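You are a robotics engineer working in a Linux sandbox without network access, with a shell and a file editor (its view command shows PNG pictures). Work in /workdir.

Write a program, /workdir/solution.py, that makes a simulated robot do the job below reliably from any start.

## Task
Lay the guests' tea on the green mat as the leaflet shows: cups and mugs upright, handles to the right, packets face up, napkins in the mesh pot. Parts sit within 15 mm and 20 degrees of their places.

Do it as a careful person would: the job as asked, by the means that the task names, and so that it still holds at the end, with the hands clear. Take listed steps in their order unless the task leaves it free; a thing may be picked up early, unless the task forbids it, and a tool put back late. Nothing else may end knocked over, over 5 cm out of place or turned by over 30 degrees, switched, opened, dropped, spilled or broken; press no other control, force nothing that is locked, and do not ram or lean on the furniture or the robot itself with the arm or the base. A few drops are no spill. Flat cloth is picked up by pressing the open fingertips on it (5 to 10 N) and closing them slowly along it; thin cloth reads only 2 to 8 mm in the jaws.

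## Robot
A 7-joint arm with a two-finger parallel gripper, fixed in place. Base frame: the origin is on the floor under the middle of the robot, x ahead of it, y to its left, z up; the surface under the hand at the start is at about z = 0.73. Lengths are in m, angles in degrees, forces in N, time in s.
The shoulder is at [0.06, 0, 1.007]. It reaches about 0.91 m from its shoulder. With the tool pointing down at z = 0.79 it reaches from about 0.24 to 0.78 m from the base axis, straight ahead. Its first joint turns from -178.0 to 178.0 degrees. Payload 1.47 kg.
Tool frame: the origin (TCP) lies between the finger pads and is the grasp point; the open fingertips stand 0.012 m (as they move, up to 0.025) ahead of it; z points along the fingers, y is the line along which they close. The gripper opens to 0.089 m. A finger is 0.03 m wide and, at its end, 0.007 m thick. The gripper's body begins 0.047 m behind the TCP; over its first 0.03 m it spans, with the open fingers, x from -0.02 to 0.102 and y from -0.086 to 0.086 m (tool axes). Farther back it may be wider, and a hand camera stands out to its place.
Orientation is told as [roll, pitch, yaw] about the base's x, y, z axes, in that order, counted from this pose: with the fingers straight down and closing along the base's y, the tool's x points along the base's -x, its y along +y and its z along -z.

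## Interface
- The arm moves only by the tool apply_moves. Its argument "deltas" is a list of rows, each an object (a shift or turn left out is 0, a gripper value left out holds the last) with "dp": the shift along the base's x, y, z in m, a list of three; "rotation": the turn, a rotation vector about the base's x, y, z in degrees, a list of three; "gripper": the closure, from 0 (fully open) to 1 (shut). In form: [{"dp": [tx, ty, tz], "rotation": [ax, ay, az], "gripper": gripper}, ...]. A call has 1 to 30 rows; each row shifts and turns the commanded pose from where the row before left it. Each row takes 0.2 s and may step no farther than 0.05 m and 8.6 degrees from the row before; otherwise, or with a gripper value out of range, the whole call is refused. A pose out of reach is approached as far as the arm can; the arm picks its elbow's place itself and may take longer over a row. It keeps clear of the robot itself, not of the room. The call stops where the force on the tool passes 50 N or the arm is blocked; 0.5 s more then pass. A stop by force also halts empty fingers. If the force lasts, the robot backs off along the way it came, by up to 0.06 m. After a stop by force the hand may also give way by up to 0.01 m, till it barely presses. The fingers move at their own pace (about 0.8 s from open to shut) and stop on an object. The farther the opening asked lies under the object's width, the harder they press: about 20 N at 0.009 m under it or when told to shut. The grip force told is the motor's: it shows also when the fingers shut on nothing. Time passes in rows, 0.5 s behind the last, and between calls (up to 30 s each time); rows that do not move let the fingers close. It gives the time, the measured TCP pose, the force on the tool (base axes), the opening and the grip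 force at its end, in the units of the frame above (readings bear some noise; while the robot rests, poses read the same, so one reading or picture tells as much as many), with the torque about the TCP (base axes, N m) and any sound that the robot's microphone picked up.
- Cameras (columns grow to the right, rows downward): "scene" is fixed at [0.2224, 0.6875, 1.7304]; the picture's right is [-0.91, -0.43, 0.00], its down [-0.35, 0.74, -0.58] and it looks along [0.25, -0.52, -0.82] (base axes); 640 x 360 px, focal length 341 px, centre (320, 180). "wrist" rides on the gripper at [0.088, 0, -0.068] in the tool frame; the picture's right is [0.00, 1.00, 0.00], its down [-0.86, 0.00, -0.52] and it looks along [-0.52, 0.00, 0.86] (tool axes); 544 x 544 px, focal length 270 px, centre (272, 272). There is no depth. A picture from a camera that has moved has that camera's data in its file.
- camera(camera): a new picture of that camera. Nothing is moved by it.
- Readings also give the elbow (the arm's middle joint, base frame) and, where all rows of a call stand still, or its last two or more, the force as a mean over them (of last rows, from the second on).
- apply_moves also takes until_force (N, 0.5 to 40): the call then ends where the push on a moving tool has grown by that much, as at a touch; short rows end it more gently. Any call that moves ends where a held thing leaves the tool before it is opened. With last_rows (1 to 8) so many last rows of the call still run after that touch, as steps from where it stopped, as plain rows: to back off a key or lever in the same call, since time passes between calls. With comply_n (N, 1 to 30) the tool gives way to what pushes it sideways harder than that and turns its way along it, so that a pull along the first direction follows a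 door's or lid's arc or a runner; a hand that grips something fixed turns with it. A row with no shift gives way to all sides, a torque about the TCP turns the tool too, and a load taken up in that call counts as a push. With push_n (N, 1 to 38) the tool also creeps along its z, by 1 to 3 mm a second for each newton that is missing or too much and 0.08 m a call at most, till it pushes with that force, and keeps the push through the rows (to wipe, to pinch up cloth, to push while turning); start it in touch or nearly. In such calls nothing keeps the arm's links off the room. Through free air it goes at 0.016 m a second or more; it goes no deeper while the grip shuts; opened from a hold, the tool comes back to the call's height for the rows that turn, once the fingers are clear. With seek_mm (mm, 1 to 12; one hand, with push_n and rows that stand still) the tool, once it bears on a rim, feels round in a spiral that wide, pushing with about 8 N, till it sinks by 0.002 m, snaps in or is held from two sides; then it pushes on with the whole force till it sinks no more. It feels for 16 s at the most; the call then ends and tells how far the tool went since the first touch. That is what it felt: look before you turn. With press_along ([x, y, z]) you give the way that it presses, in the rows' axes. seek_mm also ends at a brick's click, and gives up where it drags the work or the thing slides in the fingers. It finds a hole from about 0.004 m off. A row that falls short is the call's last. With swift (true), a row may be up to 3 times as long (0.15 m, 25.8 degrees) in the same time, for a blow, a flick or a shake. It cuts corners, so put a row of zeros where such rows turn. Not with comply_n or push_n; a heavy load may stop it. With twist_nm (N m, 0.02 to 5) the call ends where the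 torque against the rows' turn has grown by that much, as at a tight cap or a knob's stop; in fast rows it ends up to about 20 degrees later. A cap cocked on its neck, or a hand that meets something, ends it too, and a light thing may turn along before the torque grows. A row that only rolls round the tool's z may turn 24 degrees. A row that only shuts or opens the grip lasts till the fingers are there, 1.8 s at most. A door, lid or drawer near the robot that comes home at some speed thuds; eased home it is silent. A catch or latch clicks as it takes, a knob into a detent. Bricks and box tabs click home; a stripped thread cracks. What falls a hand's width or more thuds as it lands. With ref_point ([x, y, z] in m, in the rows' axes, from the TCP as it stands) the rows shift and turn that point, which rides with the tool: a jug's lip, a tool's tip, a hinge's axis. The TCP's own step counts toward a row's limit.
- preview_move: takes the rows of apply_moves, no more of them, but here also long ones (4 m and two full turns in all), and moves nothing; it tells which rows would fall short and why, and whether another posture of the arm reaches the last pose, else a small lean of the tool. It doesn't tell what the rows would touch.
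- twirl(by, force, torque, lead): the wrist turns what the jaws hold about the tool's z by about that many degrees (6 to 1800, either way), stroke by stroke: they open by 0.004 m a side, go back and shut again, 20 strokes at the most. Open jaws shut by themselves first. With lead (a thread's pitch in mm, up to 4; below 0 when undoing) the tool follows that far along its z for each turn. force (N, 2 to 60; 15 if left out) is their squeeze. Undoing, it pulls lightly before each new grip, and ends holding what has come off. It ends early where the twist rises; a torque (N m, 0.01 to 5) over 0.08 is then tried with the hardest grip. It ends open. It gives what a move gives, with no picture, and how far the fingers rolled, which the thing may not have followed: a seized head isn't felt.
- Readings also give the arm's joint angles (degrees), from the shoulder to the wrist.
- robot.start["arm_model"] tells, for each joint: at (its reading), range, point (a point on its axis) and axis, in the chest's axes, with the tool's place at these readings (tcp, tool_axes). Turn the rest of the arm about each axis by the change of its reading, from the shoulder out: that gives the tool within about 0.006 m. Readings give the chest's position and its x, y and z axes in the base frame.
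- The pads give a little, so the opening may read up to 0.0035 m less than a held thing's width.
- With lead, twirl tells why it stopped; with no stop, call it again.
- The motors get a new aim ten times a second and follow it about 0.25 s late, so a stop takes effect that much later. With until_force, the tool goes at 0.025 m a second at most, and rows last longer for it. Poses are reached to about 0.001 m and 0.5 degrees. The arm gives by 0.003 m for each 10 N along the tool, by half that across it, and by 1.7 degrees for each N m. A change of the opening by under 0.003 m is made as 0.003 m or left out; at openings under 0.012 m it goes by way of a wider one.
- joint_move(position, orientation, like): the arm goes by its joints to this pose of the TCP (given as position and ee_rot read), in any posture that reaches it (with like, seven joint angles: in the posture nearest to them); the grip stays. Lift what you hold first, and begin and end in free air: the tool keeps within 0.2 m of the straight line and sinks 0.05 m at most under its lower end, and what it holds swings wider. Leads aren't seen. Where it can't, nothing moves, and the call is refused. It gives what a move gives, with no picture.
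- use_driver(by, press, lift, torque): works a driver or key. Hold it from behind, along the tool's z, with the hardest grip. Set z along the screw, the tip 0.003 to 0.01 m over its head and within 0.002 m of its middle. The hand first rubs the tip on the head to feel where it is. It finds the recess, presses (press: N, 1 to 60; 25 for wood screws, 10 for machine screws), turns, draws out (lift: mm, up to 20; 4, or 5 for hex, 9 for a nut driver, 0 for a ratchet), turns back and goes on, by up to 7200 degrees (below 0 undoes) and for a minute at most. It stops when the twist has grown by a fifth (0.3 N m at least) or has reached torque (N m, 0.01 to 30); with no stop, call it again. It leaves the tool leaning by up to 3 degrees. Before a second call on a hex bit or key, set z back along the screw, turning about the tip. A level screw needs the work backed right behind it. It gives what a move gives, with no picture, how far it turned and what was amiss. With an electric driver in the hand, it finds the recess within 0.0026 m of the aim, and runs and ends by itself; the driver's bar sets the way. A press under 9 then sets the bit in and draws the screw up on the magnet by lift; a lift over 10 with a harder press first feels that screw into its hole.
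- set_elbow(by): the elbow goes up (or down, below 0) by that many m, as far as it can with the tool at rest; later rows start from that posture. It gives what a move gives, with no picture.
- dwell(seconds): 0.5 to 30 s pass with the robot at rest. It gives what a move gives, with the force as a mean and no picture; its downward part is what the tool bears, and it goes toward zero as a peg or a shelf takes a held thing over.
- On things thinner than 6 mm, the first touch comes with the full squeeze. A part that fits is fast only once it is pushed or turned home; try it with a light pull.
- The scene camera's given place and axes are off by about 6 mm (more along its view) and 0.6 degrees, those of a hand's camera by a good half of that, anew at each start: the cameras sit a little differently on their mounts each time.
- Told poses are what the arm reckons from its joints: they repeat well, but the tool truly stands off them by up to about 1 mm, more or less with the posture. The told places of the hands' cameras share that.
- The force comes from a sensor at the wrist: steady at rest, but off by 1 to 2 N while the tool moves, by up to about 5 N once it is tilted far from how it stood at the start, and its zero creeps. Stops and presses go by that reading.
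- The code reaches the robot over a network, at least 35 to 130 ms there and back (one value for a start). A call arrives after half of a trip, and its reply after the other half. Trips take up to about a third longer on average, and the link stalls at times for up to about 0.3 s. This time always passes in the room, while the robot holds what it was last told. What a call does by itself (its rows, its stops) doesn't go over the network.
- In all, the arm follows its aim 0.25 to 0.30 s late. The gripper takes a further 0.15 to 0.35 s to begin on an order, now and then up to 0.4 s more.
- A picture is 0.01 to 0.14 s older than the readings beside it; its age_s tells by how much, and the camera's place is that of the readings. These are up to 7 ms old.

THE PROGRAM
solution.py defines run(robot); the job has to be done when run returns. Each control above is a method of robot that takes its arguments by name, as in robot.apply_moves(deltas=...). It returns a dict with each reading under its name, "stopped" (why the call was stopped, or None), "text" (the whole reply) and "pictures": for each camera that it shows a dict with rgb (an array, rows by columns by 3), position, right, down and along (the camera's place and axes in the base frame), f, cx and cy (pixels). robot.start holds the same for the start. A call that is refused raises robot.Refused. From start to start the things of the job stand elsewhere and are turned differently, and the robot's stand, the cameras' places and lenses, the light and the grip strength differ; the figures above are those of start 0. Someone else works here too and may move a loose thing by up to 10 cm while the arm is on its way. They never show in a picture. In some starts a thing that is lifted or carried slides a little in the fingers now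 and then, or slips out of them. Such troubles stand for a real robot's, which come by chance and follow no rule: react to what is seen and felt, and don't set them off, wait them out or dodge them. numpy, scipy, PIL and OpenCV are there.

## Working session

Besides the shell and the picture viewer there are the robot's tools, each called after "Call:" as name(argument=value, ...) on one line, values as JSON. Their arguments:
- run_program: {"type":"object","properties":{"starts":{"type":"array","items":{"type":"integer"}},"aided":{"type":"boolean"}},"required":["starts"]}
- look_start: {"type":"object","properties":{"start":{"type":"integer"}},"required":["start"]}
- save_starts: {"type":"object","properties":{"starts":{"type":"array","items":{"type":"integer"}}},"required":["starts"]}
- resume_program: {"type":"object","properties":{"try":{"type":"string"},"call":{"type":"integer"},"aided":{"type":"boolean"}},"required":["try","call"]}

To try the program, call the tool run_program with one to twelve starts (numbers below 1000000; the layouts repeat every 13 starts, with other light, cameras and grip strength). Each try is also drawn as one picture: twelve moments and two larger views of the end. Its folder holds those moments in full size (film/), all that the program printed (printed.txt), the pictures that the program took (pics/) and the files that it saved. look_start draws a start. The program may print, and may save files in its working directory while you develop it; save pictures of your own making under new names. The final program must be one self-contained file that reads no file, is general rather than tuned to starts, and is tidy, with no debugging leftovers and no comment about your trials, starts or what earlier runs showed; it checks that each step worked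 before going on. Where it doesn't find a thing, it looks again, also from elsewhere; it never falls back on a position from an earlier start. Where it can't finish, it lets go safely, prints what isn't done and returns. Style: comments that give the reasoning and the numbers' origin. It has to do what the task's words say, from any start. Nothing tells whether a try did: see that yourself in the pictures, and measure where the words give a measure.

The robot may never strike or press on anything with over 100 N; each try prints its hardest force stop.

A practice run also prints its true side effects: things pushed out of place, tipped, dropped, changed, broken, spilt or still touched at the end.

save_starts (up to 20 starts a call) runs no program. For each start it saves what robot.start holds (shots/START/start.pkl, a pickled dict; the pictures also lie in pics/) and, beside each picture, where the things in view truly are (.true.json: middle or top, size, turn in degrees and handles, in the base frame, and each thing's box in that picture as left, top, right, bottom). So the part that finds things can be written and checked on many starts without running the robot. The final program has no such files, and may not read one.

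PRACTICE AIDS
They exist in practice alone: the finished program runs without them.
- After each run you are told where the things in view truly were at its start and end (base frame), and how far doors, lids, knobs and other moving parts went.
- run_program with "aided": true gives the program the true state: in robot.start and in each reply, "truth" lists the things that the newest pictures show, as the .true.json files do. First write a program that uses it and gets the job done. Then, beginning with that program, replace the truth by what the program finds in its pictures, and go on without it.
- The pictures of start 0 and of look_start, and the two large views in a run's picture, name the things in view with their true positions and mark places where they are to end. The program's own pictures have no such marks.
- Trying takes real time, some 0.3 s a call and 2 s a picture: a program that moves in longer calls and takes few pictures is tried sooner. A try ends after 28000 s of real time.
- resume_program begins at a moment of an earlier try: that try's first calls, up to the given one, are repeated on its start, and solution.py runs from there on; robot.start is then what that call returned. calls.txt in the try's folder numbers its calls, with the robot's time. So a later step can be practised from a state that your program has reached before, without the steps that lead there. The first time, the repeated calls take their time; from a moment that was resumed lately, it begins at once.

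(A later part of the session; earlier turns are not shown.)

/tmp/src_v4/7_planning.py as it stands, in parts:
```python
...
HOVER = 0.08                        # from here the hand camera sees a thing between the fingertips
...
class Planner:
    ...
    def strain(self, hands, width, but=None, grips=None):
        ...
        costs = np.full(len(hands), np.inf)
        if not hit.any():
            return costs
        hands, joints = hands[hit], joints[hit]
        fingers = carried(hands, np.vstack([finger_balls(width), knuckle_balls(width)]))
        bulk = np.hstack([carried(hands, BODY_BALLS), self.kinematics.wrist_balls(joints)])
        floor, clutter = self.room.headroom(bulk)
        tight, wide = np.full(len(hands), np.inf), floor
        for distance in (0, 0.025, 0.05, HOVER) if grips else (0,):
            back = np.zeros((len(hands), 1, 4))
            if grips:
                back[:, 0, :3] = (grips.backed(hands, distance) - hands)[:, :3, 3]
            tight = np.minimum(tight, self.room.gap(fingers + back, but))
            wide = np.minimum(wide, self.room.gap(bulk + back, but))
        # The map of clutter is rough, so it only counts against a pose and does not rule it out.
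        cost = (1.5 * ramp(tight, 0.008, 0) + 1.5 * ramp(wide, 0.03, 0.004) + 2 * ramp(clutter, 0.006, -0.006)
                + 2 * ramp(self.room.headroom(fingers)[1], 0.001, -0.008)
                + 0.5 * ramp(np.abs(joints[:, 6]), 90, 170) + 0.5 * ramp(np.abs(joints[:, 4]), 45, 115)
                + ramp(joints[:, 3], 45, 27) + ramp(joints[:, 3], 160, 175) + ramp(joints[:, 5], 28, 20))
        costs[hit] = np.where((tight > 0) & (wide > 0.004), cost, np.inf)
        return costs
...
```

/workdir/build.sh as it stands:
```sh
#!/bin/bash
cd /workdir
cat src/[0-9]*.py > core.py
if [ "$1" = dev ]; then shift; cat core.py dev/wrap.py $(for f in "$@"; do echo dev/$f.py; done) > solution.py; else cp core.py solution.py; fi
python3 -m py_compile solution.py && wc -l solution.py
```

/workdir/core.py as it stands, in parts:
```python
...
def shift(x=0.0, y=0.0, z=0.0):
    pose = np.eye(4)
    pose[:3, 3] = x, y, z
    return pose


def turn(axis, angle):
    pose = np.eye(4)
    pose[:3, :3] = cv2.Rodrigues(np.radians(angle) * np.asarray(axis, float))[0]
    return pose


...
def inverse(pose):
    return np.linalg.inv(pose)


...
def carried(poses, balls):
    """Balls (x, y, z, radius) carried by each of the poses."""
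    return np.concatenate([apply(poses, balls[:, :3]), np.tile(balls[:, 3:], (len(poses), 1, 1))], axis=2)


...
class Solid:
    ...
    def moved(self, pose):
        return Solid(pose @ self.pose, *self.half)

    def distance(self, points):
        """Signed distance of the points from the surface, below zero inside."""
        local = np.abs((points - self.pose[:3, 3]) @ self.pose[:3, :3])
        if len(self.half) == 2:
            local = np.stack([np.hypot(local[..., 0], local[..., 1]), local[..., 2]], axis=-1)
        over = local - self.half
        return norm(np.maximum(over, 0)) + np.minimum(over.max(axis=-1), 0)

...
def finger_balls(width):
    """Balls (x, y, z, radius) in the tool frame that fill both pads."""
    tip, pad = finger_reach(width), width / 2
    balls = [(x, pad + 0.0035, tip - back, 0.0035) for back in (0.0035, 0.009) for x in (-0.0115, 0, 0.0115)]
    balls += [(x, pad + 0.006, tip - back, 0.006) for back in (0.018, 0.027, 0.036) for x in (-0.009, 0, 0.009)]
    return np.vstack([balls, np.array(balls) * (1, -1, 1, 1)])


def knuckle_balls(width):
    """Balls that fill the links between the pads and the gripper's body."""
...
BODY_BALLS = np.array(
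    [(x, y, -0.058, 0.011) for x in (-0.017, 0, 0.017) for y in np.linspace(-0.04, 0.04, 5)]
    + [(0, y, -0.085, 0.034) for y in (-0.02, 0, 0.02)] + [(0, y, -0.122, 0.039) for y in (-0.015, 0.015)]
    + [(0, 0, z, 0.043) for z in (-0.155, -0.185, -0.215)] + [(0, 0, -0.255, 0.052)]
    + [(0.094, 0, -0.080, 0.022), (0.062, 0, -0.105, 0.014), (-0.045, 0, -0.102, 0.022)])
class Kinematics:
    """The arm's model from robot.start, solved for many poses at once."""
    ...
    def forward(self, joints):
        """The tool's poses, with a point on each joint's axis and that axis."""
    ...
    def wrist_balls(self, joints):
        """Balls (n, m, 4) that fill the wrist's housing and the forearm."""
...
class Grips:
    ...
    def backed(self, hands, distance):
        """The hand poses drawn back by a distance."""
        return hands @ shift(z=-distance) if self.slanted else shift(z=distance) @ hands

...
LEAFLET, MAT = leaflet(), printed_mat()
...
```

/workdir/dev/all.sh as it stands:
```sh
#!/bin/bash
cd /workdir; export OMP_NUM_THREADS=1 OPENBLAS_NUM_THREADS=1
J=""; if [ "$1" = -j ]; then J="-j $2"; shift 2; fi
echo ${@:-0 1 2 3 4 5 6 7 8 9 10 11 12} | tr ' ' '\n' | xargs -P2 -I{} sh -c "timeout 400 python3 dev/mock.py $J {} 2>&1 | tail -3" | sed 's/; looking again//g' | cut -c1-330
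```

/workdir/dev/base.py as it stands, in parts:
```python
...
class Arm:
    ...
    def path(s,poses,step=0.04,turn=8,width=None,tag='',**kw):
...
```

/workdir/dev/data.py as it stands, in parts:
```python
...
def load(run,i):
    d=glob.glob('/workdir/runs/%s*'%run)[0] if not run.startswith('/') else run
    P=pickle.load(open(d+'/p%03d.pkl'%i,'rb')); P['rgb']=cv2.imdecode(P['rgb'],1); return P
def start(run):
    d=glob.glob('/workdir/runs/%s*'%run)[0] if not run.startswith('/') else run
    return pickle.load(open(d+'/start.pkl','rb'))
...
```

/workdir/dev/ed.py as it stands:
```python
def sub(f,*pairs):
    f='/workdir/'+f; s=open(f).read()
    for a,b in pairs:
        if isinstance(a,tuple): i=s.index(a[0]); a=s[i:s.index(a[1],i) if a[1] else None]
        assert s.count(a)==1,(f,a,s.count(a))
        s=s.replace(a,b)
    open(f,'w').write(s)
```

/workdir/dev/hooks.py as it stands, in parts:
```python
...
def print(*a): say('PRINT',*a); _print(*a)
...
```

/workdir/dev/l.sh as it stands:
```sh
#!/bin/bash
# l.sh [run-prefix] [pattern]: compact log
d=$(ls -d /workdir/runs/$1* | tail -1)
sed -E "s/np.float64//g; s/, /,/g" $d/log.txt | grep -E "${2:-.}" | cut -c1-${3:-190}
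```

View /workdir/view/s.png

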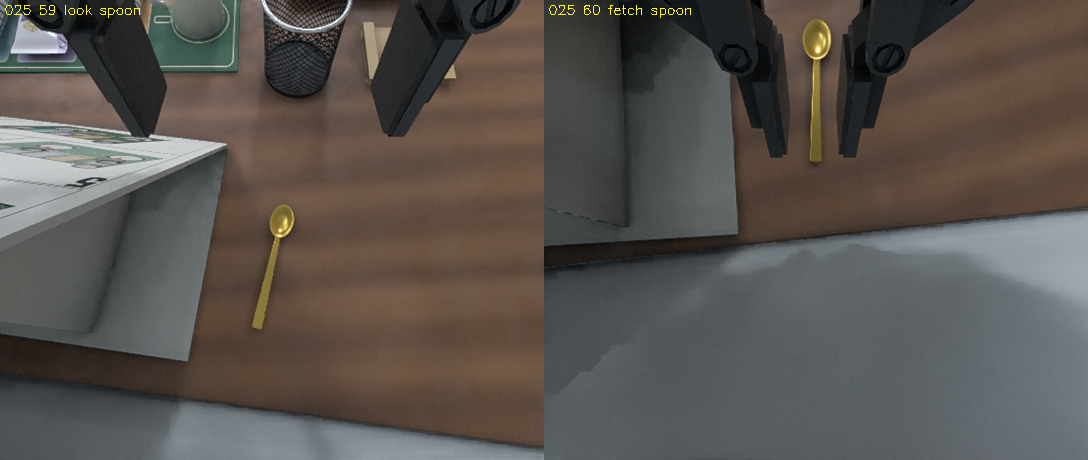

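```bash
cd /workdir; cat > /tmp/q.py <<'E'
import sys; sys.path.insert(0,'/workdir/dev')
from t3 import *
d='/workdir/runs/025_start66'
for i in range(50,63):
    P=pickle.load(open(d+'/p%03d.pkl'%i,'rb'))
    print(i,P['call'],P['tag'],[(t['centre'],t['yaw'],t['size']) for t in P['truth'] if 'leaflet' in t['name']], P['reading']['position'],P['reading']['ee_rot'])
P=pickle.load(open(d+'/p059.pkl','rb')); mat=P['cal'][0]; print(mat.round(4))
E
python3 /tmp/q.py; dev/l.sh 025_start66 '.' 170 | grep -B14 "pic 59 "
```

```text
50 526 look cup [] [0.3609, 0.3918, 0.9178] [0.3, 15.8, -52.7]
51 528 look cup [] [0.3985, 0.3232, 0.918] [0.4, 15.8, -52.6]
52 532 fetch cup [] [0.3505, 0.377, 0.8451] [0.2, -30.2, 2.9]
53 565 look cup [([0.736, 0.016, 0.863], -98.0, [0.42, 0.193, 0.265])] [0.4317, -0.2694, 0.918] [0.0, 16.2, 70.1]
54 569 fetch cup [] [0.4076, -0.3345, 0.8538] [0.2, -0.1, 15.8]
55 586 look cup [([0.736, 0.016, 0.863], -98.0, [0.42, 0.193, 0.265])] [0.3515, 0.1106, 0.9273] [-0.1, 16.1, -89.9]
56 588 look spoon [([0.736, 0.016, 0.863], -98.0, [0.42, 0.193, 0.265])] [0.3363, -0.0124, 0.8976] [-0.1, 16.0, -90.0]
57 596 fetch spoon [([0.736, 0.016, 0.863], -98.0, [0.42, 0.193, 0.265])] [0.2932, 0.0537, 0.8424] [0.0, -15.0, -180.0]
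58 611 look spoon [] [0.3012, -0.1854, 0.8982] [-0.3, 15.8, -140.3]
59 617 look spoon [([0.736, 0.016, 0.863], -98.0, [0.42, 0.193, 0.265])] [0.7187, 0.2796, 0.8941] [0.0, 15.8, 179.8]
60 621 fetch spoon [([0.745, 0.007, 0.863], -100.0, [0.42, 0.193, 0.265])] [0.8207, 0.2708, 0.8389] [0.3, 30.1, 166.9]
61 639 look spoon [([0.745, 0.007, 0.863], -100.0, [0.42, 0.193, 0.265])] [0.5065, -0.3047, 0.8945] [0.0, 15.9, -135.2]
62 649 fetch spoon [([0.745, 0.007, 0.863], -100.0, [0.42, 0.193, 0.265])] [0.5906, -0.2237, 0.8377] [0.0, -14.8, 44.0]
[[ 1.      0.0017  0.      0.4273]
 [-0.0017  1.      0.      0.0341]
 [ 0.      0.      1.      0.7341]
 [ 0.      0.      0.      1.    ]]
  #607 apply n1 g t1131 p[0.3064,-0.1444,0.8222] F[0.4,-0.3,0.1] w0.0888/0 q[-32,-10,6,153,-7,51,-21]  
  #608 apply n8 t1134 p[0.302,-0.1654,0.8628] F[0.2,-0.5,-0.1] w0.0888/0 q[-30,-21,-7,155,3,52,-59]  
  #609 apply n7 t1136 p[0.3013,-0.1854,0.8983] F[0.3,-0.4,0.1] w0.0888/0 q[-28,-31,-20,157,8,51,-89]  
  #610 set_e n0 t1137 p[0.3012,-0.1854,0.8982] F[0.2,-0.2,0.2] w0.0888/0 q[-28,-30,-20,157,8,51,-89]  
  #611 pic 58 look spoon
  finds [(0.96,0,'(-0.077 -0.179 0.000 -0)')]
NOT THERE blue packet
FACE False 0.29
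LOOK spoon 0 (-0.077 -0.179 0.000 -0) ERR [ 1.7 -1. ] dyaw 1 tilt 0 foot 0.734
  #612 apply n12 t1141 p[0.3745,-0.0694,0.8968] F[0.4,-0.6,0.4] w0.0888/0 q[-23,-30,10,158,9,45,-45]  
  #613 apply n11 t1144 p[0.555,0.1157,0.8955] F[0.4,-0.1,0.3] w0.0888/0 q[-17,8,32,124,-17,41,15]  
  #614 set_e n0 t1144 p[0.5552,0.1154,0.8952] F[0.2,-0.4,0.3] w0.0888/0 q[-17,8,32,124,-17,41,15]  
  #615 apply n11 t1147 p[0.7184,0.2807,0.8938] F[-0.3,-0.2,0.1] w0.0888/0 q[8,46,26,71,-31,55,40]  
  #616 set_e n0 t1148 p[0.7187,0.2796,0.8941] F[0.5,-0.4,0.2] w0.0888/0 q[13,44,18,71,-24,54,37]  
  #617 pic 59 look spoon
```

```bash
cd /workdir; cat > /tmp/q.py <<'E'
import sys; sys.path.insert(0,'/workdir/dev')
from t3 import *
d='/workdir/runs/025_start66'
st=pickle.load(open(d+'/start.pkl','rb')); K=Kinematics(st)
# true leaflet
for name,(cx,cy,yaw) in dict(before=(0.736,0.016,-8),after=(0.745,0.007,-10)).items():
    L=shift(cx,cy,0.73)@turn(Z,yaw)@shift(-0.0965)
    S=[s.moved(L) for s in LEAFLET.solids]
    print(name,[ (inverse(shift(.4273,.0341,.7341))@s.pose)[:3,3].round(3) for s in S])
    Q=np.array([[13,44,18,71,-24,54,37],[20,61,11,40,-26,61,44],[21,67,6,43,-30,48,52],[22,73,4,42,-31,44,54],[22,76,4,40,-31,43,54]],float)
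    for a,b in zip(Q,Q[1:]):
        for t in (0,.33,.66):
            q=(a+t*(b-a))[None]; T=K.forward(q)[0]
            out=[]
            for nm,B in dict(fing=carried(T,np.vstack([finger_balls(.022),knuckle_balls(.022)])),body=carried(T,BODY_BALLS),wrist=K.wrist_balls(q)).items():
                g=np.min([s.distance(B[0,:,:3])-B[0,:,3] for s in S],axis=0); out.append('%s %d:%.0f'%(nm,g.argmin(),1e3*g.min()))
            print(T[0,:3,3].round(3),out)
print(len(BODY_BALLS))
E
python3 /tmp/q.py
```

```text
before [array([ 0.29 , -0.015,  0.13 ]), array([ 0.309, -0.018, -0.   ]), array([ 0.384, -0.029,  0.128])]
[0.719 0.279 0.898] ['fing 2:36', 'body 24:45', 'wrist 1:188']
[0.751 0.278 0.903] ['fing 8:30', 'body 24:36', 'wrist 1:173']
[0.777 0.278 0.909] ['fing 35:21', 'body 14:25', 'wrist 1:162']
[0.797 0.279 0.915] ['fing 37:17', 'body 14:18', 'wrist 1:157']
[0.807 0.277 0.89 ] ['fing 36:0', 'body 14:8', 'wrist 1:137']
[0.815 0.275 0.866] ['fing 36:-4', 'body 14:8', 'wrist 1:120']
[0.822 0.274 0.841] ['fing 38:6', 'body 17:6', 'wrist 1:105']
[0.821 0.274 0.82 ] ['fing 38:14', 'body 17:7', 'wrist 1:94']
[0.82  0.275 0.799] ['fing 38:23', 'body 17:10', 'wrist 1:84']
[0.818 0.276 0.777] ['fing 38:32', 'body 19:11', 'wrist 1:75']
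[0.818 0.276 0.77 ] ['fing 38:35', 'body 19:11', 'wrist 1:71']
[0.818 0.276 0.762] ['fing 6:39', 'body 19:11', 'wrist 1:67']
after [array([ 0.299, -0.024,  0.13 ]), array([ 0.318, -0.027, -0.   ]), array([ 0.392, -0.04 ,  0.128])]
[0.719 0.279 0.898] ['fing 2:50', 'body 24:61', 'wrist 1:201']
[0.751 0.278 0.903] ['fing 8:42', 'body 24:50', 'wrist 1:186']
[0.777 0.278 0.909] ['fing 35:38', 'body 14:42', 'wrist 1:176']
[0.797 0.279 0.915] ['fing 35:33', 'body 14:36', 'wrist 1:171']
[0.807 0.277 0.89 ] ['fing 36:17', 'body 14:22', 'wrist 1:152']
[0.815 0.275 0.866] ['fing 36:3', 'body 14:15', 'wrist 1:136']
[0.822 0.274 0.841] ['fing 36:3', 'body 14:16', 'wrist 1:120']
[0.821 0.274 0.82 ] ['fing 36:11', 'body 17:15', 'wrist 1:109']
[0.82  0.275 0.799] ['fing 38:15', 'body 17:15', 'wrist 1:99']
[0.818 0.276 0.777] ['fing 38:21', 'body 17:16', 'wrist 1:90']
[0.818 0.276 0.77 ] ['fing 38:24', 'body 17:17', 'wrist 1:86']
[0.818 0.276 0.762] ['fing 38:27', 'body 17:17', 'wrist 1:82']
27
```

```bash
cd /workdir; cat > /tmp/e.py <<'E'
import sys; sys.path.insert(0,'/workdir/dev')
from ed import sub
sub('src/7_planning.py',
(('        for distance in (0, 0.025, 0.05, HOVER) if grips else (0,):','            tight = np.minimum('),
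'''        backs = [grips.backed(hands, distance) for distance in (0.025, 0.05, HOVER)] if grips else []
        # The hand comes straight down at the end of its way, and the leaflet leans over the table beside it.
        backs += [shift(z=rise) @ (backs or [hands])[-1] for rise in (0.025, 0.05, 0.075, 0.1)]
        for back in [hands] + backs:
            back = np.pad((back - hands)[:, None, :3, 3], ((0, 0), (0, 0), (0, 1)))
'''))
E
python3 /tmp/e.py; sed -n 20,56p src/7_planning.py; ./build.sh; OMP_NUM_THREADS=1 python3 dev/mock.py -v 1 | grep -E "^L|spoon|DRAW"
```

```text
    def strain(self, hands, width, but=None, grips=None):
        """A cost for each hand pose, infinite where it is out of reach or something is in the way.

        With grips, the way in is checked too.
        """
        joints, hit = self.kinematics.solve(hands)
        if grips:
            hovering, near = self.kinematics.refine(grips.backed(hands, HOVER), joints, 8)
            hit &= near & (hovering[:, 3] > 27) & (hovering[:, 5] > 16)
        costs = np.full(len(hands), np.inf)
        if not hit.any():
            return costs
        hands, joints = hands[hit], joints[hit]
        fingers = carried(hands, np.vstack([finger_balls(width), knuckle_balls(width)]))
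        bulk = np.hstack([carried(hands, BODY_BALLS), self.kinematics.wrist_balls(joints)])
        floor, clutter = self.room.headroom(bulk)
        tight, wide = np.full(len(hands), np.inf), floor
        backs = [grips.backed(hands, distance) for distance in (0.025, 0.05, HOVER)] if grips else []
        # The hand comes straight down at the end of its way, and the leaflet leans over the table beside it.
        backs += [shift(z=rise) @ (backs or [hands])[-1] for rise in (0.025, 0.05, 0.075, 0.1)]
        for back in [hands] + backs:
            back = np.pad((back - hands)[:, None, :3, 3], ((0, 0), (0, 0), (0, 1)))
            tight = np.minimum(tight, self.room.gap(fingers + back, but))
            wide = np.minimum(wide, self.room.gap(bulk + back, but))
        # The map of clutter is rough, so it only counts against a pose and does not rule it out.
        cost = (1.5 * ramp(tight, 0.008, 0) + 1.5 * ramp(wide, 0.03, 0.004) + 2 * ramp(clutter, 0.006, -0.006)
                + 2 * ramp(self.room.headroom(fingers)[1], 0.001, -0.008)
                + 0.5 * ramp(np.abs(joints[:, 6]), 90, 170) + 0.5 * ramp(np.abs(joints[:, 4]), 45, 115)
                + ramp(joints[:, 3], 45, 27) + ramp(joints[:, 3], 160, 175) + ramp(joints[:, 5], 28, 20))
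        costs[hit] = np.where((tight > 0) & (wide > 0.004), cost, np.inf)
        return costs

    def views(self, point, distance, but=None, avoid=()):
        """Hand poses that show the point from about that far, best first; avoid lists used camera places."""
        options = np.array(list(itertools.product(range(-180, 180, 20), (0, -12, 12, 25, 40), (0, 0.06, 0.13))))
        hands = np.array([viewing(point, yaw_of(self.arm.aim) + spin, slope, distance + extra)
                          for spin, slope, extra in options])
1993 solution.py
L1 seed None grips 27 pics 61 rows 3090 calls 554 min6 19 max3 62 h0 49 h 48/67 t 68 {'draw': 1} []
   spoon0 (-0.04 0.15 84) lean15 q[26, 13, 8, 139, -21, 40, -33] -> (-0.09 0.02 0) h 24/24/24 n13 q[14, 4, -4, 154, 5, 37, 6]
   spoon0 (-0.09 0.02 0) lean15 q[-2, -6, 14, 163, 7, 38, 5] -> (-0.08 -0.18 0) h 84/69/84 n12 q[-21, 3, -6, 155, -11, 36, -17]
   DRAW spoon (0.36 0.24 166) -> (0.32 0.26 166) [ 21.  51.  12.  69. -32.  50.  -5.]
   spoon0 (0.32 0.26 166) lean15 q[27, 65, -4, 54, -8, 50, 45] -> (0.13 -0.29 -135) h 69/49/104 n49 q[-30, 34, -2, 110, 28, 35, -99]
   spoon0 (0.13 -0.29 -135) lean15 q[-18, 35, -10, 107, 33, 38, 83] -> (-0.08 0.07 0) h 24/42/84 n25 q[11, 1, 9, 158, 8, 36, 12]
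```

```bash
cd /workdir; ./build.sh dev hooks drop; rm -rf runs/00[1-9]_*/pics runs/01[0-4]_*/pics 2>/dev/null; (nohup sh -c 'dev/all.sh; dev/all.sh -j 5' > /tmp/all.txt 2>&1 &)
```

```text
2085 solution.py
```

Call:
run_program(starts=[77,78,79,80,81,82,83,85,86,88], aided=true)

```text
start 77: the program ran to its end; ended at 2724 s after 1454 calls; force stops 0; side effects: guest pot is still touched; picture: runs/026_start77/film.png
truly, at the start (base frame, m): banded saucer middle [0.321, -0.28, 0.74], turned 16.0 degrees; banded cup middle [0.321, 0.397, 0.762], turned -174.0 degrees; banded mug middle [0.428, 0.397, 0.77], turned -174.0 degrees; brass spoon middle [0.704, 0.266, 0.733], turned 161.0 degrees; banded saucer middle [0.309, -0.438, 0.74], turned 101.0 degrees; banded cup middle [0.321, 0.304, 0.762], turned 177.0 degrees; banded mug middle [0.429, 0.305, 0.77], turned 177.0 degrees; brass spoon middle [0.535, 0.129, 0.737], turned -173.0 degrees; orange snack packet middle [0.494, -0.365, 0.741], turned -90.0 degrees; purple snack packet middle [0.482, -0.456, 0.741], turned 102.0 degrees; blue snack packet middle [0.49, -0.257, 0.741], turned -102.0 degrees; small mesh pot middle [0.563, 0.267, 0.774], turned -179.0 degrees; napkin bundle middle [0.624, -0.354, 0.739], turned 9.0 degrees; cup tray middle [0.379, 0.351, 0.738], turned -90.0 degrees; spoon rest middle [0.561, 0.379, 0.735], turned -90.0 degrees; red brittle carton middle [0.395, 0.543, 0.738], turned 2.0 degrees
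truly, at the end (base frame, m): banded saucer middle [0.35, 0.125, 0.744], turned 27.0 degrees; banded cup middle [0.349, 0.115, 0.766], turned -86.0 degrees; banded mug middle [0.509, 0.138, 0.77], turned -96.0 degrees; brass spoon middle [0.349, 0.051, 0.737], turned 0.0 degrees; banded saucer middle [0.35, -0.122, 0.744], turned 101.0 degrees; banded cup middle [0.349, -0.133, 0.766], turned -92.0 degrees; banded mug middle [0.513, -0.179, 0.77], turned -90.0 degrees; brass spoon middle [0.349, -0.195, 0.737], turned 0.0 degrees; orange snack packet middle [0.509, 0.06, 0.745], turned -86.0 degrees; purple snack packet middle [0.511, -0.016, 0.745], turned -98.0 degrees; blue snack packet middle [0.51, -0.091, 0.745], turned -90.0 degrees; small mesh pot middle [0.195, -0.04, 0.735], turned 177.0 degrees; napkin bundle middle [0.624, -0.354, 0.739], turned 9.0 degrees; green tea mat middle [0.427, -0.015, 0.732], turned -90.0 degrees; tea setting leaflet middle [0.743, -0.027, 0.863], turned -96.0 degrees
truly, parts that move: yellow mailer right inner wall turns from 90 (shut) to 0 (open) degrees: 0 at the start, 0 to 0 on the way, 0 at the end; yellow mailer right wall top turns from 90 (shut) to 0 (open) degrees: 0 at the start, 0 to 0 on the way, 0 at the end; yellow mailer right outer wall turns from 90 (shut) to 0 (open) degrees: -0 at the start, -0 to -0 on the way, -0 at the end; yellow mailer right lid wing turns from 90 (shut) to 0 (open) degrees: 0 at the start, 0 to 0 on the way, 0 at the end
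mishap fetch purple packet | it slipped out
mishap fetch purple packet | the arm stopped (it fell short)
mishap fetch mug | forced drop 5
mishap fetch mug | forced drop 8
mishap fetch mug | forced drop 78
mishap fetch saucer | the fingers met something
mishap fetch cup | forced drop 17
mishap fetch cup | forced drop 72
mishap fetch cup | the arm stopped (stopped in row 5: the held thing left the t
mishap fetch pot | forced drop 77
mishap fetch pot | forced drop 28
mishap final | it is not to be seen
mishap final | it is nowhere to be seen
mishap final | it is nowhere to be seen
mishap final | it is nowhere to be seen
mishap final | it is nowhere to be seen
mishap final | it is nowhere to be seen
mishap final | it is nowhere to be seen
mishap final | it is nowhere to be seen
mishap final | it is nowhere to be seen
mishap final | it is nowhere to be seen
mishap final | it is nowhere to be seen
mishap final | it is nowhere to be seen
mishap final | it is nowhere to be seen
Not done: the pot: it is nowhere to be seen
Not done: the napkins: the pot for it is not in place

start 78: the program ran to its end; ended at 1667 s after 858 calls; force stops 0; side effects: none; picture: runs/026_start78/film.png
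truly, at the start (base frame, m): banded saucer middle [0.387, -0.179, 0.74], turned -131.0 degrees; banded cup middle [0.37, 0.491, 0.762], turned -168.0 degrees; banded mug middle [0.476, 0.503, 0.77], turned -168.0 degrees; brass spoon middle [0.465, 0.272, 0.737], turned 135.0 degrees; banded saucer middle [0.386, -0.351, 0.74], turned -64.0 degrees; banded cup middle [0.38, 0.399, 0.762], turned -177.0 degrees; banded mug middle [0.487, 0.411, 0.77], turned -177.0 degrees; brass spoon middle [0.66, 0.597, 0.733], turned 6.0 degrees; orange snack packet middle [0.544, -0.282, 0.741], turned -96.0 degrees; purple snack packet middle [0.594, -0.363, 0.741], turned 91.0 degrees; blue snack packet middle [0.558, -0.186, 0.741], turned -82.0 degrees; small mesh pot middle [0.747, 0.397, 0.774], turned 27.0 degrees; napkin bundle middle [0.753, -0.231, 0.739], turned 0.0 degrees; green tea mat middle [0.477, 0.085, 0.732], turned -90.0 degrees; tea setting leaflet middle [0.77, 0.083, 0.863], turned -95.0 degrees
truly, at the end (base frame, m): banded saucer middle [0.402, 0.225, 0.744], turned -81.0 degrees; banded cup middle [0.403, 0.214, 0.766], turned -92.0 degrees; banded mug middle [0.562, 0.243, 0.77], turned -90.0 degrees; brass spoon middle [0.401, -0.093, 0.737], turned 0.0 degrees; banded saucer middle [0.403, -0.02, 0.744], turned -35.0 degrees; banded cup middle [0.403, -0.031, 0.766], turned -92.0 degrees; banded mug middle [0.563, -0.081, 0.77], turned -89.0 degrees; brass spoon middle [0.399, 0.153, 0.737], turned 1.0 degrees; orange snack packet middle [0.555, 0.158, 0.745], turned -87.0 degrees; purple snack packet middle [0.56, 0.086, 0.745], turned -90.0 degrees; blue snack packet middle [0.559, 0.01, 0.745], turned -90.0 degrees; small mesh pot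 middle [0.432, 0.085, 0.778], turned 58.0 degrees; napkin bundle middle [0.43, 0.086, 0.796], turned -90.0 degrees; green tea mat middle [0.477, 0.085, 0.732], turned -90.0 degrees; tea setting leaflet middle [0.77, 0.083, 0.863], turned -95.0 degrees; cup tray middle [0.433, 0.451, 0.738], turned -83.0 degrees
truly, parts that move: yellow mailer right inner wall turns from 90 (shut) to 0 (open) degrees: 0 at the start, 0 to 0 on the way, 0 at the end
mishap fetch orange packet | forced drop 5
mishap fetch orange packet | forced drop 60
mishap fetch mug | forced drop 56
mishap fetch mug | forced drop 93
mishap fetch mug | forced drop 88
mishap fetch mug | forced drop 72
mishap fetch saucer | forced drop 34
mishap fetch cup | forced drop 20
mishap fetch cup | it is no longer where it was

start 79: the program ran to its end; ended at 1868 s after 987 calls; force stops 0; side effects: none; picture: runs/026_start79/film.png
truly, at the start (base frame, m): banded saucer middle [0.327, -0.25, 0.74], turned 180.0 degrees; banded cup middle [0.308, 0.443, 0.762], turned -172.0 degrees; banded mug middle [0.415, 0.446, 0.77], turned -172.0 degrees; brass spoon middle [0.784, 0.28, 0.733], turned 166.0 degrees; banded saucer middle [0.32, -0.4, 0.74], turned 152.0 degrees; banded cup middle [0.311, 0.351, 0.762], turned 179.0 degrees; banded mug middle [0.418, 0.354, 0.77], turned 179.0 degrees; brass spoon middle [0.39, 0.183, 0.737], turned 85.0 degrees; orange snack packet middle [0.492, -0.308, 0.741], turned -88.0 degrees; purple snack packet middle [0.491, -0.41, 0.741], turned -90.0 degrees; blue snack packet middle [0.504, -0.223, 0.741], turned -89.0 degrees; small mesh pot middle [0.579, 0.309, 0.774], turned 166.0 degrees; napkin bundle middle [0.628, -0.34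, 0.739], turned -13.0 degrees; green tea mat middle [0.427, 0.035, 0.732], turned -90.0 degrees; tea setting leaflet middle [0.736, 0.016, 0.863], turned -98.0 degrees
truly, at the end (base frame, m): banded saucer middle [0.35, 0.175, 0.744], turned 90.0 degrees; banded cup middle [0.349, 0.166, 0.766], turned -92.0 degrees; banded mug middle [0.511, 0.188, 0.77], turned -92.0 degrees; brass spoon middle [0.349, 0.103, 0.737], turned 0.0 degrees; banded saucer middle [0.352, -0.071, 0.744], turned -179.0 degrees; banded cup middle [0.351, -0.082, 0.766], turned -91.0 degrees; banded mug middle [0.511, -0.128, 0.77], turned -89.0 degrees; brass spoon middle [0.353, -0.143, 0.737], turned 0.0 degrees; orange snack packet middle [0.51, 0.11, 0.745], turned -90.0 degrees; purple snack packet middle [0.509, 0.036, 0.745], turned -90.0 degrees; blue snack packet middle [0.51, -0.04, 0.745], turned -90.0 degrees; small mesh pot middle [0.379, 0.031, 0.778], turned 166.0 degrees; napkin bundle middle [0.376, 0.031, 0.796], turned -90.0 degrees; green tea mat middle [0.427, 0.035, 0.732], turned -90.0 degrees; tea setting leaflet middle [0.736, 0.016, 0.863], turned -98.0 degrees; cup tray middle [0.367, 0.4, 0.738], turned -88.0 degrees
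truly, parts that move: yellow mailer right inner wall turns from 90 (shut) to 0 (open) degrees: 0 at the start, 0 to 0 on the way, 0 at the end; yellow mailer right front ear turns from 90 (shut) to 0 (open) degrees: -0 at the start, -0 to -0 on the way, -0 at the end
mishap fetch mug | forced drop 65
mishap fetch mug | forced drop 44
mishap fetch mug | forced drop 63
mishap fetch cup | forced drop 25
mishap fetch cup | it is no longer where it was
mishap fetch cup | it is no longer where it was
mishap fetch cup | forced drop 38
mishap fetch cup | forced drop 90
mishap fetch spoon | the jaws did not close on it
mishap fetch pot | forced drop 51

start 80: the program ran to its end; ended at 1600 s after 857 calls; force stops 0; side effects: none; picture: runs/026_start80/film.png
truly, at the start (base frame, m): banded saucer middle [0.324, -0.21, 0.74], turned 168.0 degrees; banded cup middle [0.316, 0.457, 0.762], turned -174.0 degrees; banded mug middle [0.423, 0.457, 0.77], turned -174.0 degrees; brass spoon middle [0.528, 0.197, 0.737], turned 160.0 degrees; banded saucer middle [0.326, -0.366, 0.74], turned 60.0 degrees; banded cup middle [0.316, 0.365, 0.762], turned 177.0 degrees; banded mug middle [0.423, 0.365, 0.77], turned 177.0 degrees; brass spoon middle [0.729, 0.415, 0.736], turned -177.0 degrees; orange snack packet middle [0.477, -0.267, 0.741], turned -90.0 degrees; purple snack packet middle [0.502, -0.355, 0.741], turned -100.0 degrees; blue snack packet middle [0.504, -0.175, 0.741], turned -87.0 degrees; small mesh pot middle [0.559, 0.371, 0.774], turned 173.0 degrees; napkin bundle middle [0.694, -0.246, 0.739], turned 32.0 degrees
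truly, at the end (base frame, m): banded saucer middle [0.351, 0.225, 0.744], turned 137.0 degrees; banded cup middle [0.351, 0.214, 0.766], turned -92.0 degrees; banded mug middle [0.511, 0.24, 0.77], turned -90.0 degrees; brass spoon middle [0.354, -0.093, 0.737], turned 1.0 degrees; banded saucer middle [0.352, -0.02, 0.744], turned 104.0 degrees; banded cup middle [0.352, -0.028, 0.766], turned -88.0 degrees; banded mug middle [0.514, -0.079, 0.77], turned -90.0 degrees; brass spoon middle [0.35, 0.153, 0.737], turned 1.0 degrees; orange snack packet middle [0.509, 0.16, 0.745], turned -90.0 degrees; purple snack packet middle [0.51, 0.086, 0.745], turned -90.0 degrees; blue snack packet middle [0.509, 0.011, 0.745], turned -89.0 degrees; small mesh pot middle [0.383, 0.084, 0.778], turned 173.0 degrees; napkin bundle middle [0.383, 0.084, 0.796], turned 90.0 degrees; green tea mat middle [0.427, 0.085, 0.732], turned -90.0 degrees; tea setting leaflet middle [0.717, 0.125, 0.863], turned -91.0 degrees; cup tray middle [0.374, 0.411, 0.738], turned -90.0 degrees
truly, parts that move: yellow mailer right inner wall turns from 90 (shut) to 0 (open) degrees: 0 at the start, 0 to 0 on the way, 0 at the end
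mishap fetch spoon | forced drop 58
mishap fetch orange packet | forced drop 62
mishap fetch mug | forced drop 96
mishap fetch mug | forced drop 38
mishap fetch mug | forced drop 51
mishap fetch mug | forced drop 53
mishap fetch mug | forced drop 95
mishap fetch cup | forced drop 22
mishap fetch spoon | forced drop 57

start 81: the program ran to its end; ended at 1650 s after 862 calls; force stops 0; side effects: none; picture: runs/026_start81/film.png
truly, at the start (base frame, m): banded saucer middle [0.345, -0.268, 0.74], turned -121.0 degrees; banded cup middle [0.32, 0.4, 0.762], turned -169.0 degrees; banded mug middle [0.427, 0.408, 0.77], turned -169.0 degrees; brass spoon middle [0.666, 0.346, 0.733], turned -115.0 degrees; banded saucer middle [0.314, -0.433, 0.74], turned 41.0 degrees; banded cup middle [0.327, 0.308, 0.762], turned -178.0 degrees; banded mug middle [0.434, 0.317, 0.77], turned -178.0 degrees; brass spoon middle [0.499, 0.116, 0.737], turned -126.0 degrees; orange snack packet middle [0.506, -0.366, 0.741], turned -88.0 degrees; purple snack packet middle [0.483, -0.451, 0.741], turned -84.0 degrees; blue snack packet middle [0.499, -0.289, 0.741], turned -89.0 degrees; small mesh pot middle [0.573, 0.278, 0.774], turned -176.0 degrees; napkin bundle middle [0.662, -0.337, 0.739], turned -26.0 degrees; green tea mat middle [0.427, -0.015, 0.732], turned -90.0 degrees; tea setting leaflet middle [0.702, 0.003, 0.863], turned -90.0 degrees
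truly, at the end (base frame, m): banded saucer middle [0.349, 0.126, 0.744], turned -151.0 degrees; banded cup middle [0.349, 0.115, 0.766], turned -87.0 degrees; banded mug middle [0.511, 0.139, 0.77], turned -89.0 degrees; brass spoon middle [0.351, 0.053, 0.737], turned 0.0 degrees; banded saucer middle [0.354, -0.12, 0.744], turned 41.0 degrees; banded cup middle [0.355, -0.129, 0.766], turned -88.0 degrees; banded mug middle [0.513, -0.179, 0.77], turned -89.0 degrees; brass spoon middle [0.351, -0.193, 0.737], turned 1.0 degrees; orange snack packet middle [0.509, 0.059, 0.745], turned -91.0 degrees; purple snack packet middle [0.51, -0.013, 0.745], turned -89.0 degrees; blue snack packet middle [0.51, -0.089, 0.745], turned -91.0 degrees; small mesh pot middle [0.382, -0.014, 0.778], turned -159.0 degrees; napkin bundle middle [0.38, -0.014, 0.796], turned -90.0 degrees; green tea mat middle [0.427, -0.015, 0.732], turned -90.0 degrees; tea setting leaflet middle [0.702, 0.003, 0.863], turned -90.0 degrees
truly, parts that move: yellow mailer right inner wall turns from 90 (shut) to 0 (open) degrees: 0 at the start, 0 to 0 on the way, 0 at the end
mishap fetch purple packet | the fingers met something
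mishap fetch blue packet | forced drop 26
mishap fetch cup | forced drop 1
mishap fetch cup | forced drop 44
mishap fetch spoon | forced drop 62
mishap fetch pot | forced drop 86
mishap fetch orange packet | forced drop 46
mishap fetch napkins | forced drop 12

start 82: the program ran to its end; ended at 1886 s after 1030 calls; force stops 0; side effects: none; picture: runs/026_start82/film.png
truly, at the start (base frame, m): banded saucer middle [0.34, -0.147, 0.74], turned 180.0 degrees; banded cup middle [0.317, 0.515, 0.762], turned -172.0 degrees; banded mug middle [0.424, 0.518, 0.77], turned -172.0 degrees; brass spoon middle [0.475, 0.236, 0.737], turned -160.0 degrees; banded saucer middle [0.346, -0.291, 0.74], turned -128.0 degrees; banded cup middle [0.32, 0.423, 0.762], turned 179.0 degrees; banded mug middle [0.427, 0.426, 0.77], turned 179.0 degrees; brass spoon middle [0.397, 0.307, 0.737], turned 178.0 degrees; orange snack packet middle [0.507, -0.209, 0.741], turned -92.0 degrees; purple snack packet middle [0.522, -0.315, 0.741], turned -90.0 degrees; blue snack packet middle [0.504, -0.123, 0.741], turned -89.0 degrees; small mesh pot middle [0.766, 0.422, 0.774], turned 92.0 degrees; napkin bundle middle [0.722, -0.177, 0.739], turned 27.0 degrees
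truly, at the end (base frame, m): banded saucer middle [0.35, 0.273, 0.744], turned 151.0 degrees; banded cup middle [0.35, 0.261, 0.766], turned -88.0 degrees; banded mug middle [0.509, 0.289, 0.77], turned -92.0 degrees; brass spoon middle [0.351, -0.044, 0.737], turned 1.0 degrees; banded saucer middle [0.349, 0.027, 0.744], turned -136.0 degrees; banded cup middle [0.348, 0.016, 0.766], turned -95.0 degrees; banded mug middle [0.515, -0.029, 0.77], turned -83.0 degrees; brass spoon middle [0.351, 0.203, 0.737], turned 1.0 degrees; orange snack packet middle [0.509, 0.211, 0.745], turned -89.0 degrees; purple snack packet middle [0.509, 0.135, 0.745], turned -90.0 degrees; blue snack packet middle [0.51, 0.06, 0.745], turned -90.0 degrees; small mesh pot middle [0.382, 0.133, 0.778], turned 32.0 degrees; napkin bundle middle [0.38, 0.132, 0.796], turned -90.0 degrees; green tea mat middle [0.427, 0.135, 0.732], turned -90.0 degrees; tea setting leaflet middle [0.719, 0.125, 0.863], turned -93.0 degrees; cup tray middle [0.392, 0.468, 0.738], turned -83.0 degrees
truly, parts that move: yellow mailer right inner wall turns from 90 (shut) to 0 (open) degrees: 0 at the start, 0 to 0 on the way, 0 at the end
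mishap fetch mug | forced drop 50
mishap fetch mug | forced drop 52
mishap fetch mug | forced drop 67
mishap fetch mug | forced drop 17
mishap fetch mug | it is no longer where it was
mishap fetch mug | forced drop 91
mishap fetch mug | forced drop 58
mishap fetch mug | forced drop 79
mishap fetch saucer | forced drop 4
mishap fetch cup | forced drop 87
mishap fetch cup | forced drop 77
mishap fetch cup | the arm stopped (stopped in row 6: the held thing left the t
mishap fetch cup | the arm stopped (stopped in row 5: the held thing left the t

start 83: the program ran to its end; ended at 1583 s after 833 calls; force stops 0; side effects: none; picture: runs/026_start83/film.png
truly, at the start (base frame, m): banded saucer middle [0.328, -0.231, 0.74], turned -111.0 degrees; banded cup middle [0.326, 0.446, 0.762], turned 178.0 degrees; banded mug middle [0.432, 0.43, 0.77], turned 178.0 degrees; brass spoon middle [0.76, 0.398, 0.733], turned -108.0 degrees; banded saucer middle [0.31, -0.386, 0.74], turned -180.0 degrees; banded cup middle [0.313, 0.354, 0.762], turned 169.0 degrees; banded mug middle [0.419, 0.339, 0.77], turned 169.0 degrees; brass spoon middle [0.554, 0.223, 0.737], turned -150.0 degrees; orange snack packet middle [0.485, -0.306, 0.741], turned -86.0 degrees; purple snack packet middle [0.49, -0.407, 0.741], turned -96.0 degrees; blue snack packet middle [0.504, -0.223, 0.741], turned -89.0 degrees; small mesh pot middle [0.573, 0.319, 0.774], turned -178.0 degrees; napkin bundle middle [0.679, -0.321, 0.739], turned -24.0 degrees; green tea mat middle [0.427, 0.035, 0.732], turned -90.0 degrees
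truly, at the end (base frame, m): banded saucer middle [0.328, -0.231, 0.74], turned -111.0 degrees; banded cup middle [0.326, 0.446, 0.762], turned 178.0 degrees; banded mug middle [0.511, 0.189, 0.77], turned -91.0 degrees; brass spoon middle [0.352, 0.103, 0.737], turned -1.0 degrees; banded saucer middle [0.353, -0.071, 0.744], turned 166.0 degrees; banded cup middle [0.354, -0.082, 0.766], turned -88.0 degrees; banded mug middle [0.395, 0.224, 0.772], turned 170.0 degrees; brass spoon middle [0.351, -0.143, 0.737], turned 1.0 degrees; orange snack packet middle [0.509, 0.111, 0.745], turned -90.0 degrees; purple snack packet middle [0.51, 0.035, 0.745], turned -91.0 degrees; blue snack packet middle [0.51, -0.039, 0.745], turned -92.0 degrees; small mesh pot middle [0.383, 0.035, 0.778], turned -178.0 degrees; napkin bundle middle [0.382, 0.035, 0.796], turned -90.0 degrees; green tea mat middle [0.427, 0.035, 0.732], turned -90.0 degrees; tea setting leaflet middle [0.737, 0.013, 0.863], turned -96.0 degrees; cup tray middle [0.377, 0.392, 0.738], turned -98.0 degrees
truly, parts that move: yellow mailer right inner wall turns from 90 (shut) to 0 (open) degrees: 0 at the start, 0 to 0 on the way, 0 at the end
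mishap fetch purple packet | the arm stopped (stopped in row 12: the held thing left the 
mishap fetch blue packet | forced drop 97
mishap fetch mug | forced drop 35
mishap fetch mug | the fingers met something
mishap fetch mug | the fingers met something
mishap fetch mug | the fingers met something
mishap fetch mug | the fingers met something
mishap fetch mug | the fingers met something
mishap fetch mug | the fingers met something
mishap fetch mug | the fingers met something
mishap fetch mug | the fingers met something
mishap fetch saucer | forced drop 65
mishap fetch napkins | forced drop 33
mishap fetch mug | the fingers met something
mishap fetch mug | the fingers met something
mishap fetch mug | the fingers met something
mishap fetch mug | the fingers met something
mishap fetch mug | the fingers met something
mishap fetch mug | the fingers met something
mishap fetch mug | the fingers met something
mishap fetch mug | the fingers met something
mishap fetch mug | the fingers met something
mishap fetch mug | the fingers met something
mishap fetch mug | the fingers met something
mishap fetch mug | the fingers met something
mishap fetch mug | the fingers met something
mishap fetch mug | the fingers met something
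mishap fetch mug | the fingers met something
mishap fetch mug | the fingers met something
Not done: the mug: the fingers met something
Not done: the saucer: the fingers met something
Not done: the cup: the saucer for it is not in place

start 85: the program ran to its end; ended at 1382 s after 735 calls; force stops 0; side effects: none; picture: runs/026_start85/film.png
truly, at the start (base frame, m): banded saucer middle [0.348, -0.269, 0.74], turned 65.0 degrees; banded cup middle [0.328, 0.454, 0.762], turned -174.0 degrees; banded mug middle [0.435, 0.454, 0.77], turned -174.0 degrees; brass spoon middle [0.551, 0.362, 0.744], turned -83.0 degrees; banded saucer middle [0.384, -0.421, 0.74], turned 73.0 degrees; banded cup middle [0.328, 0.362, 0.762], turned 177.0 degrees; banded mug middle [0.435, 0.362, 0.77], turned 177.0 degrees; brass spoon middle [0.597, 0.518, 0.733], turned -39.0 degrees; orange snack packet middle [0.492, -0.308, 0.741], turned -88.0 degrees; purple snack packet middle [0.611, -0.413, 0.741], turned -90.0 degrees; blue snack packet middle [0.51, -0.223, 0.741], turned -88.0 degrees; small mesh pot middle [0.716, 0.319, 0.774], turned -17.0 degrees; napkin bundle middle [0.723, -0.279, 0.739], turned -28.0 degrees; green tea mat middle [0.427, 0.035, 0.732], turned -90.0 degrees; tea setting leaflet middle [0.727, 0.026, 0.863], turned -92.0 degrees
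truly, at the end (base frame, m): banded saucer middle [0.351, 0.175, 0.744], turned 110.0 degrees; banded cup middle [0.351, 0.165, 0.766], turned -87.0 degrees; banded mug middle [0.511, 0.189, 0.77], turned -89.0 degrees; brass spoon middle [0.353, -0.144, 0.737], turned 1.0 degrees; banded saucer middle [0.353, -0.069, 0.744], turned 102.0 degrees; banded cup middle [0.354, -0.079, 0.766], turned -88.0 degrees; banded mug middle [0.514, -0.128, 0.77], turned -89.0 degrees; brass spoon middle [0.349, 0.102, 0.737], turned 0.0 degrees; orange snack packet middle [0.509, 0.112, 0.745], turned -90.0 degrees; purple snack packet middle [0.509, 0.037, 0.745], turned -90.0 degrees; blue snack packet middle [0.51, -0.039, 0.745], turned -91.0 degrees; small mesh pot middle [0.382, 0.034, 0.778], turned -46.0 degrees; napkin bundle middle [0.382, 0.033, 0.796], turned 91.0 degrees; green tea mat middle [0.427, 0.035, 0.732], turned -90.0 degrees; tea setting leaflet middle [0.727, 0.026, 0.863], turned -92.0 degrees
truly, parts that move: yellow mailer right inner wall turns from 90 (shut) to 0 (open) degrees: 0 at the start, 0 to 0 on the way, 0 at the end
mishap fetch mug | forced drop 32
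mishap fetch mug | forced drop 31
mishap fetch mug | forced drop 13

start 86: the program ran to its end; ended at 1493 s after 777 calls; force stops 0; side effects: none; picture: runs/026_start86/film.png
truly, at the start (base frame, m): banded saucer middle [0.359, -0.165, 0.74], turned 178.0 degrees; banded cup middle [0.377, 0.474, 0.762], turned 180.0 degrees; banded mug middle [0.484, 0.463, 0.77], turned 180.0 degrees; brass spoon middle [0.618, 0.397, 0.744], turned -83.0 degrees; banded saucer middle [0.379, -0.323, 0.74], turned -63.0 degrees; banded cup middle [0.367, 0.383, 0.762], turned 171.0 degrees; banded mug middle [0.474, 0.372, 0.77], turned 171.0 degrees; brass spoon middle [0.68, 0.456, 0.733], turned -82.0 degrees; orange snack packet middle [0.539, -0.261, 0.741], turned -92.0 degrees; purple snack packet middle [0.574, -0.362, 0.741], turned -86.0 degrees; blue snack packet middle [0.541, -0.183, 0.741], turned -89.0 degrees; small mesh pot middle [0.749, 0.396, 0.774], turned 77.0 degrees; napkin bundle middle [0.707, -0.237, 0.739], turned -24.0 degrees; green tea mat middle [0.477, 0.085, 0.732], turned -90.0 degrees; tea setting leaflet middle [0.781, 0.062, 0.863], turned -94.0 degrees
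truly, at the end (base frame, m): banded saucer middle [0.403, 0.223, 0.744], turned 133.0 degrees; banded cup middle [0.402, 0.211, 0.766], turned -88.0 degrees; banded mug middle [0.563, 0.237, 0.77], turned -91.0 degrees; brass spoon middle [0.397, -0.094, 0.737], turned 0.0 degrees; banded saucer middle [0.401, -0.024, 0.744], turned -64.0 degrees; banded cup middle [0.399, -0.036, 0.766], turned -92.0 degrees; banded mug middle [0.56, -0.082, 0.77], turned -93.0 degrees; brass spoon middle [0.405, 0.154, 0.737], turned 0.0 degrees; orange snack packet middle [0.56, 0.159, 0.745], turned -90.0 degrees; purple snack packet middle [0.56, 0.084, 0.745], turned -90.0 degrees; blue snack packet middle [0.559, 0.012, 0.745], turned -88.0 degrees; small mesh pot middle [0.432, 0.086, 0.778], turned -170.0 degrees; napkin bundle middle [0.431, 0.085, 0.796], turned -90.0 degrees; green tea mat middle [0.477, 0.085, 0.732], turned -90.0 degrees; tea setting leaflet middle [0.781, 0.062, 0.863], turned -94.0 degrees; cup tray middle [0.43, 0.423, 0.738], turned -96.0 degrees
truly, parts that move: yellow mailer right inner wall turns from 90 (shut) to 0 (open) degrees: 0 at the start, 0 to 0 on the way, 0 at the end
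mishap fetch blue packet | forced drop 67
mishap fetch mug | the arm stopped (stopped in row 5: the held thing left the t
mishap fetch mug | forced drop 34
mishap fetch mug | forced drop 31
mishap fetch mug | there is no free way
mishap fetch cup | forced drop 84
mishap fetch cup | forced drop 53
mishap fetch spoon | the arm stopped (stopped in row 4: the held thing left the t
mishap fetch pot | the arm stopped (stopped in row 5: the held thing left the t

start 88: the program ran to its end; ended at 1577 s after 849 calls; force stops 0; side effects: none; picture: runs/026_start88/film.png
truly, at the start (base frame, m): banded saucer middle [0.313, -0.208, 0.74], turned -81.0 degrees; banded cup middle [0.313, 0.44, 0.762], turned -171.0 degrees; banded mug middle [0.42, 0.445, 0.77], turned -171.0 degrees; brass spoon middle [0.512, 0.162, 0.737], turned -109.0 degrees; banded saucer middle [0.341, -0.377, 0.74], turned 56.0 degrees; banded cup middle [0.317, 0.348, 0.762], turned 180.0 degrees; banded mug middle [0.424, 0.353, 0.77], turned 180.0 degrees; brass spoon middle [0.658, 0.506, 0.733], turned -21.0 degrees; orange snack packet middle [0.495, -0.311, 0.741], turned -91.0 degrees; purple snack packet middle [0.548, -0.413, 0.741], turned -89.0 degrees; blue snack packet middle [0.482, -0.23, 0.741], turned -84.0 degrees; small mesh pot middle [0.556, 0.31, 0.774], turned -178.0 degrees; napkin bundle middle [0.597, -0.267, 0.739], turned 1.0 degrees; green tea mat middle [0.427, 0.035, 0.732], turned -90.0 degrees
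truly, at the end (base frame, m): banded saucer middle [0.352, 0.174, 0.744], turned -51.0 degrees; banded cup middle [0.352, 0.163, 0.766], turned -88.0 degrees; banded mug middle [0.512, 0.188, 0.77], turned -87.0 degrees; brass spoon middle [0.35, -0.143, 0.737], turned 0.0 degrees; banded saucer middle [0.353, -0.071, 0.744], turned 56.0 degrees; banded cup middle [0.349, -0.079, 0.766], turned -91.0 degrees; banded mug middle [0.512, -0.13, 0.77], turned -89.0 degrees; brass spoon middle [0.351, 0.104, 0.737], turned 0.0 degrees; orange snack packet middle [0.509, 0.11, 0.745], turned -90.0 degrees; purple snack packet middle [0.509, 0.035, 0.745], turned -90.0 degrees; blue snack packet middle [0.509, -0.04, 0.745], turned -90.0 degrees; small mesh pot middle [0.383, 0.035, 0.778], turned -179.0 degrees; napkin bundle middle [0.382, 0.034, 0.796], turned -90.0 degrees; green tea mat middle [0.427, 0.035, 0.732], turned -90.0 degrees; tea setting leaflet middle [0.729, 0.039, 0.863], turned -93.0 degrees; cup tray middle [0.373, 0.397, 0.738], turned -87.0 degrees
truly, parts that move: yellow mailer right inner wall turns from 90 (shut) to 0 (open) degrees: 0 at the start, 0 to 0 on the way, 0 at the end; yellow mailer right front ear turns from 90 (shut) to 0 (open) degrees: -0 at the start, -0 to -0 on the way, -0 at the end; yellow mailer right lid wing turns from 90 (shut) to 0 (open) degrees: 0 at the start, 0 to 0 on the way, 0 at the end
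mishap fetch purple packet | the jaws did not close on it
mishap fetch purple packet | forced drop 49
mishap fetch purple packet | forced drop 89
mishap fetch mug | forced drop 47
mishap fetch cup | forced drop 41
mishap fetch spoon | forced drop 61
mishap fetch spoon | forced drop 26
mishap fetch spoon | forced drop 42
mishap fetch spoon | the arm stopped (stopped in row 4: the held thing left the t
```

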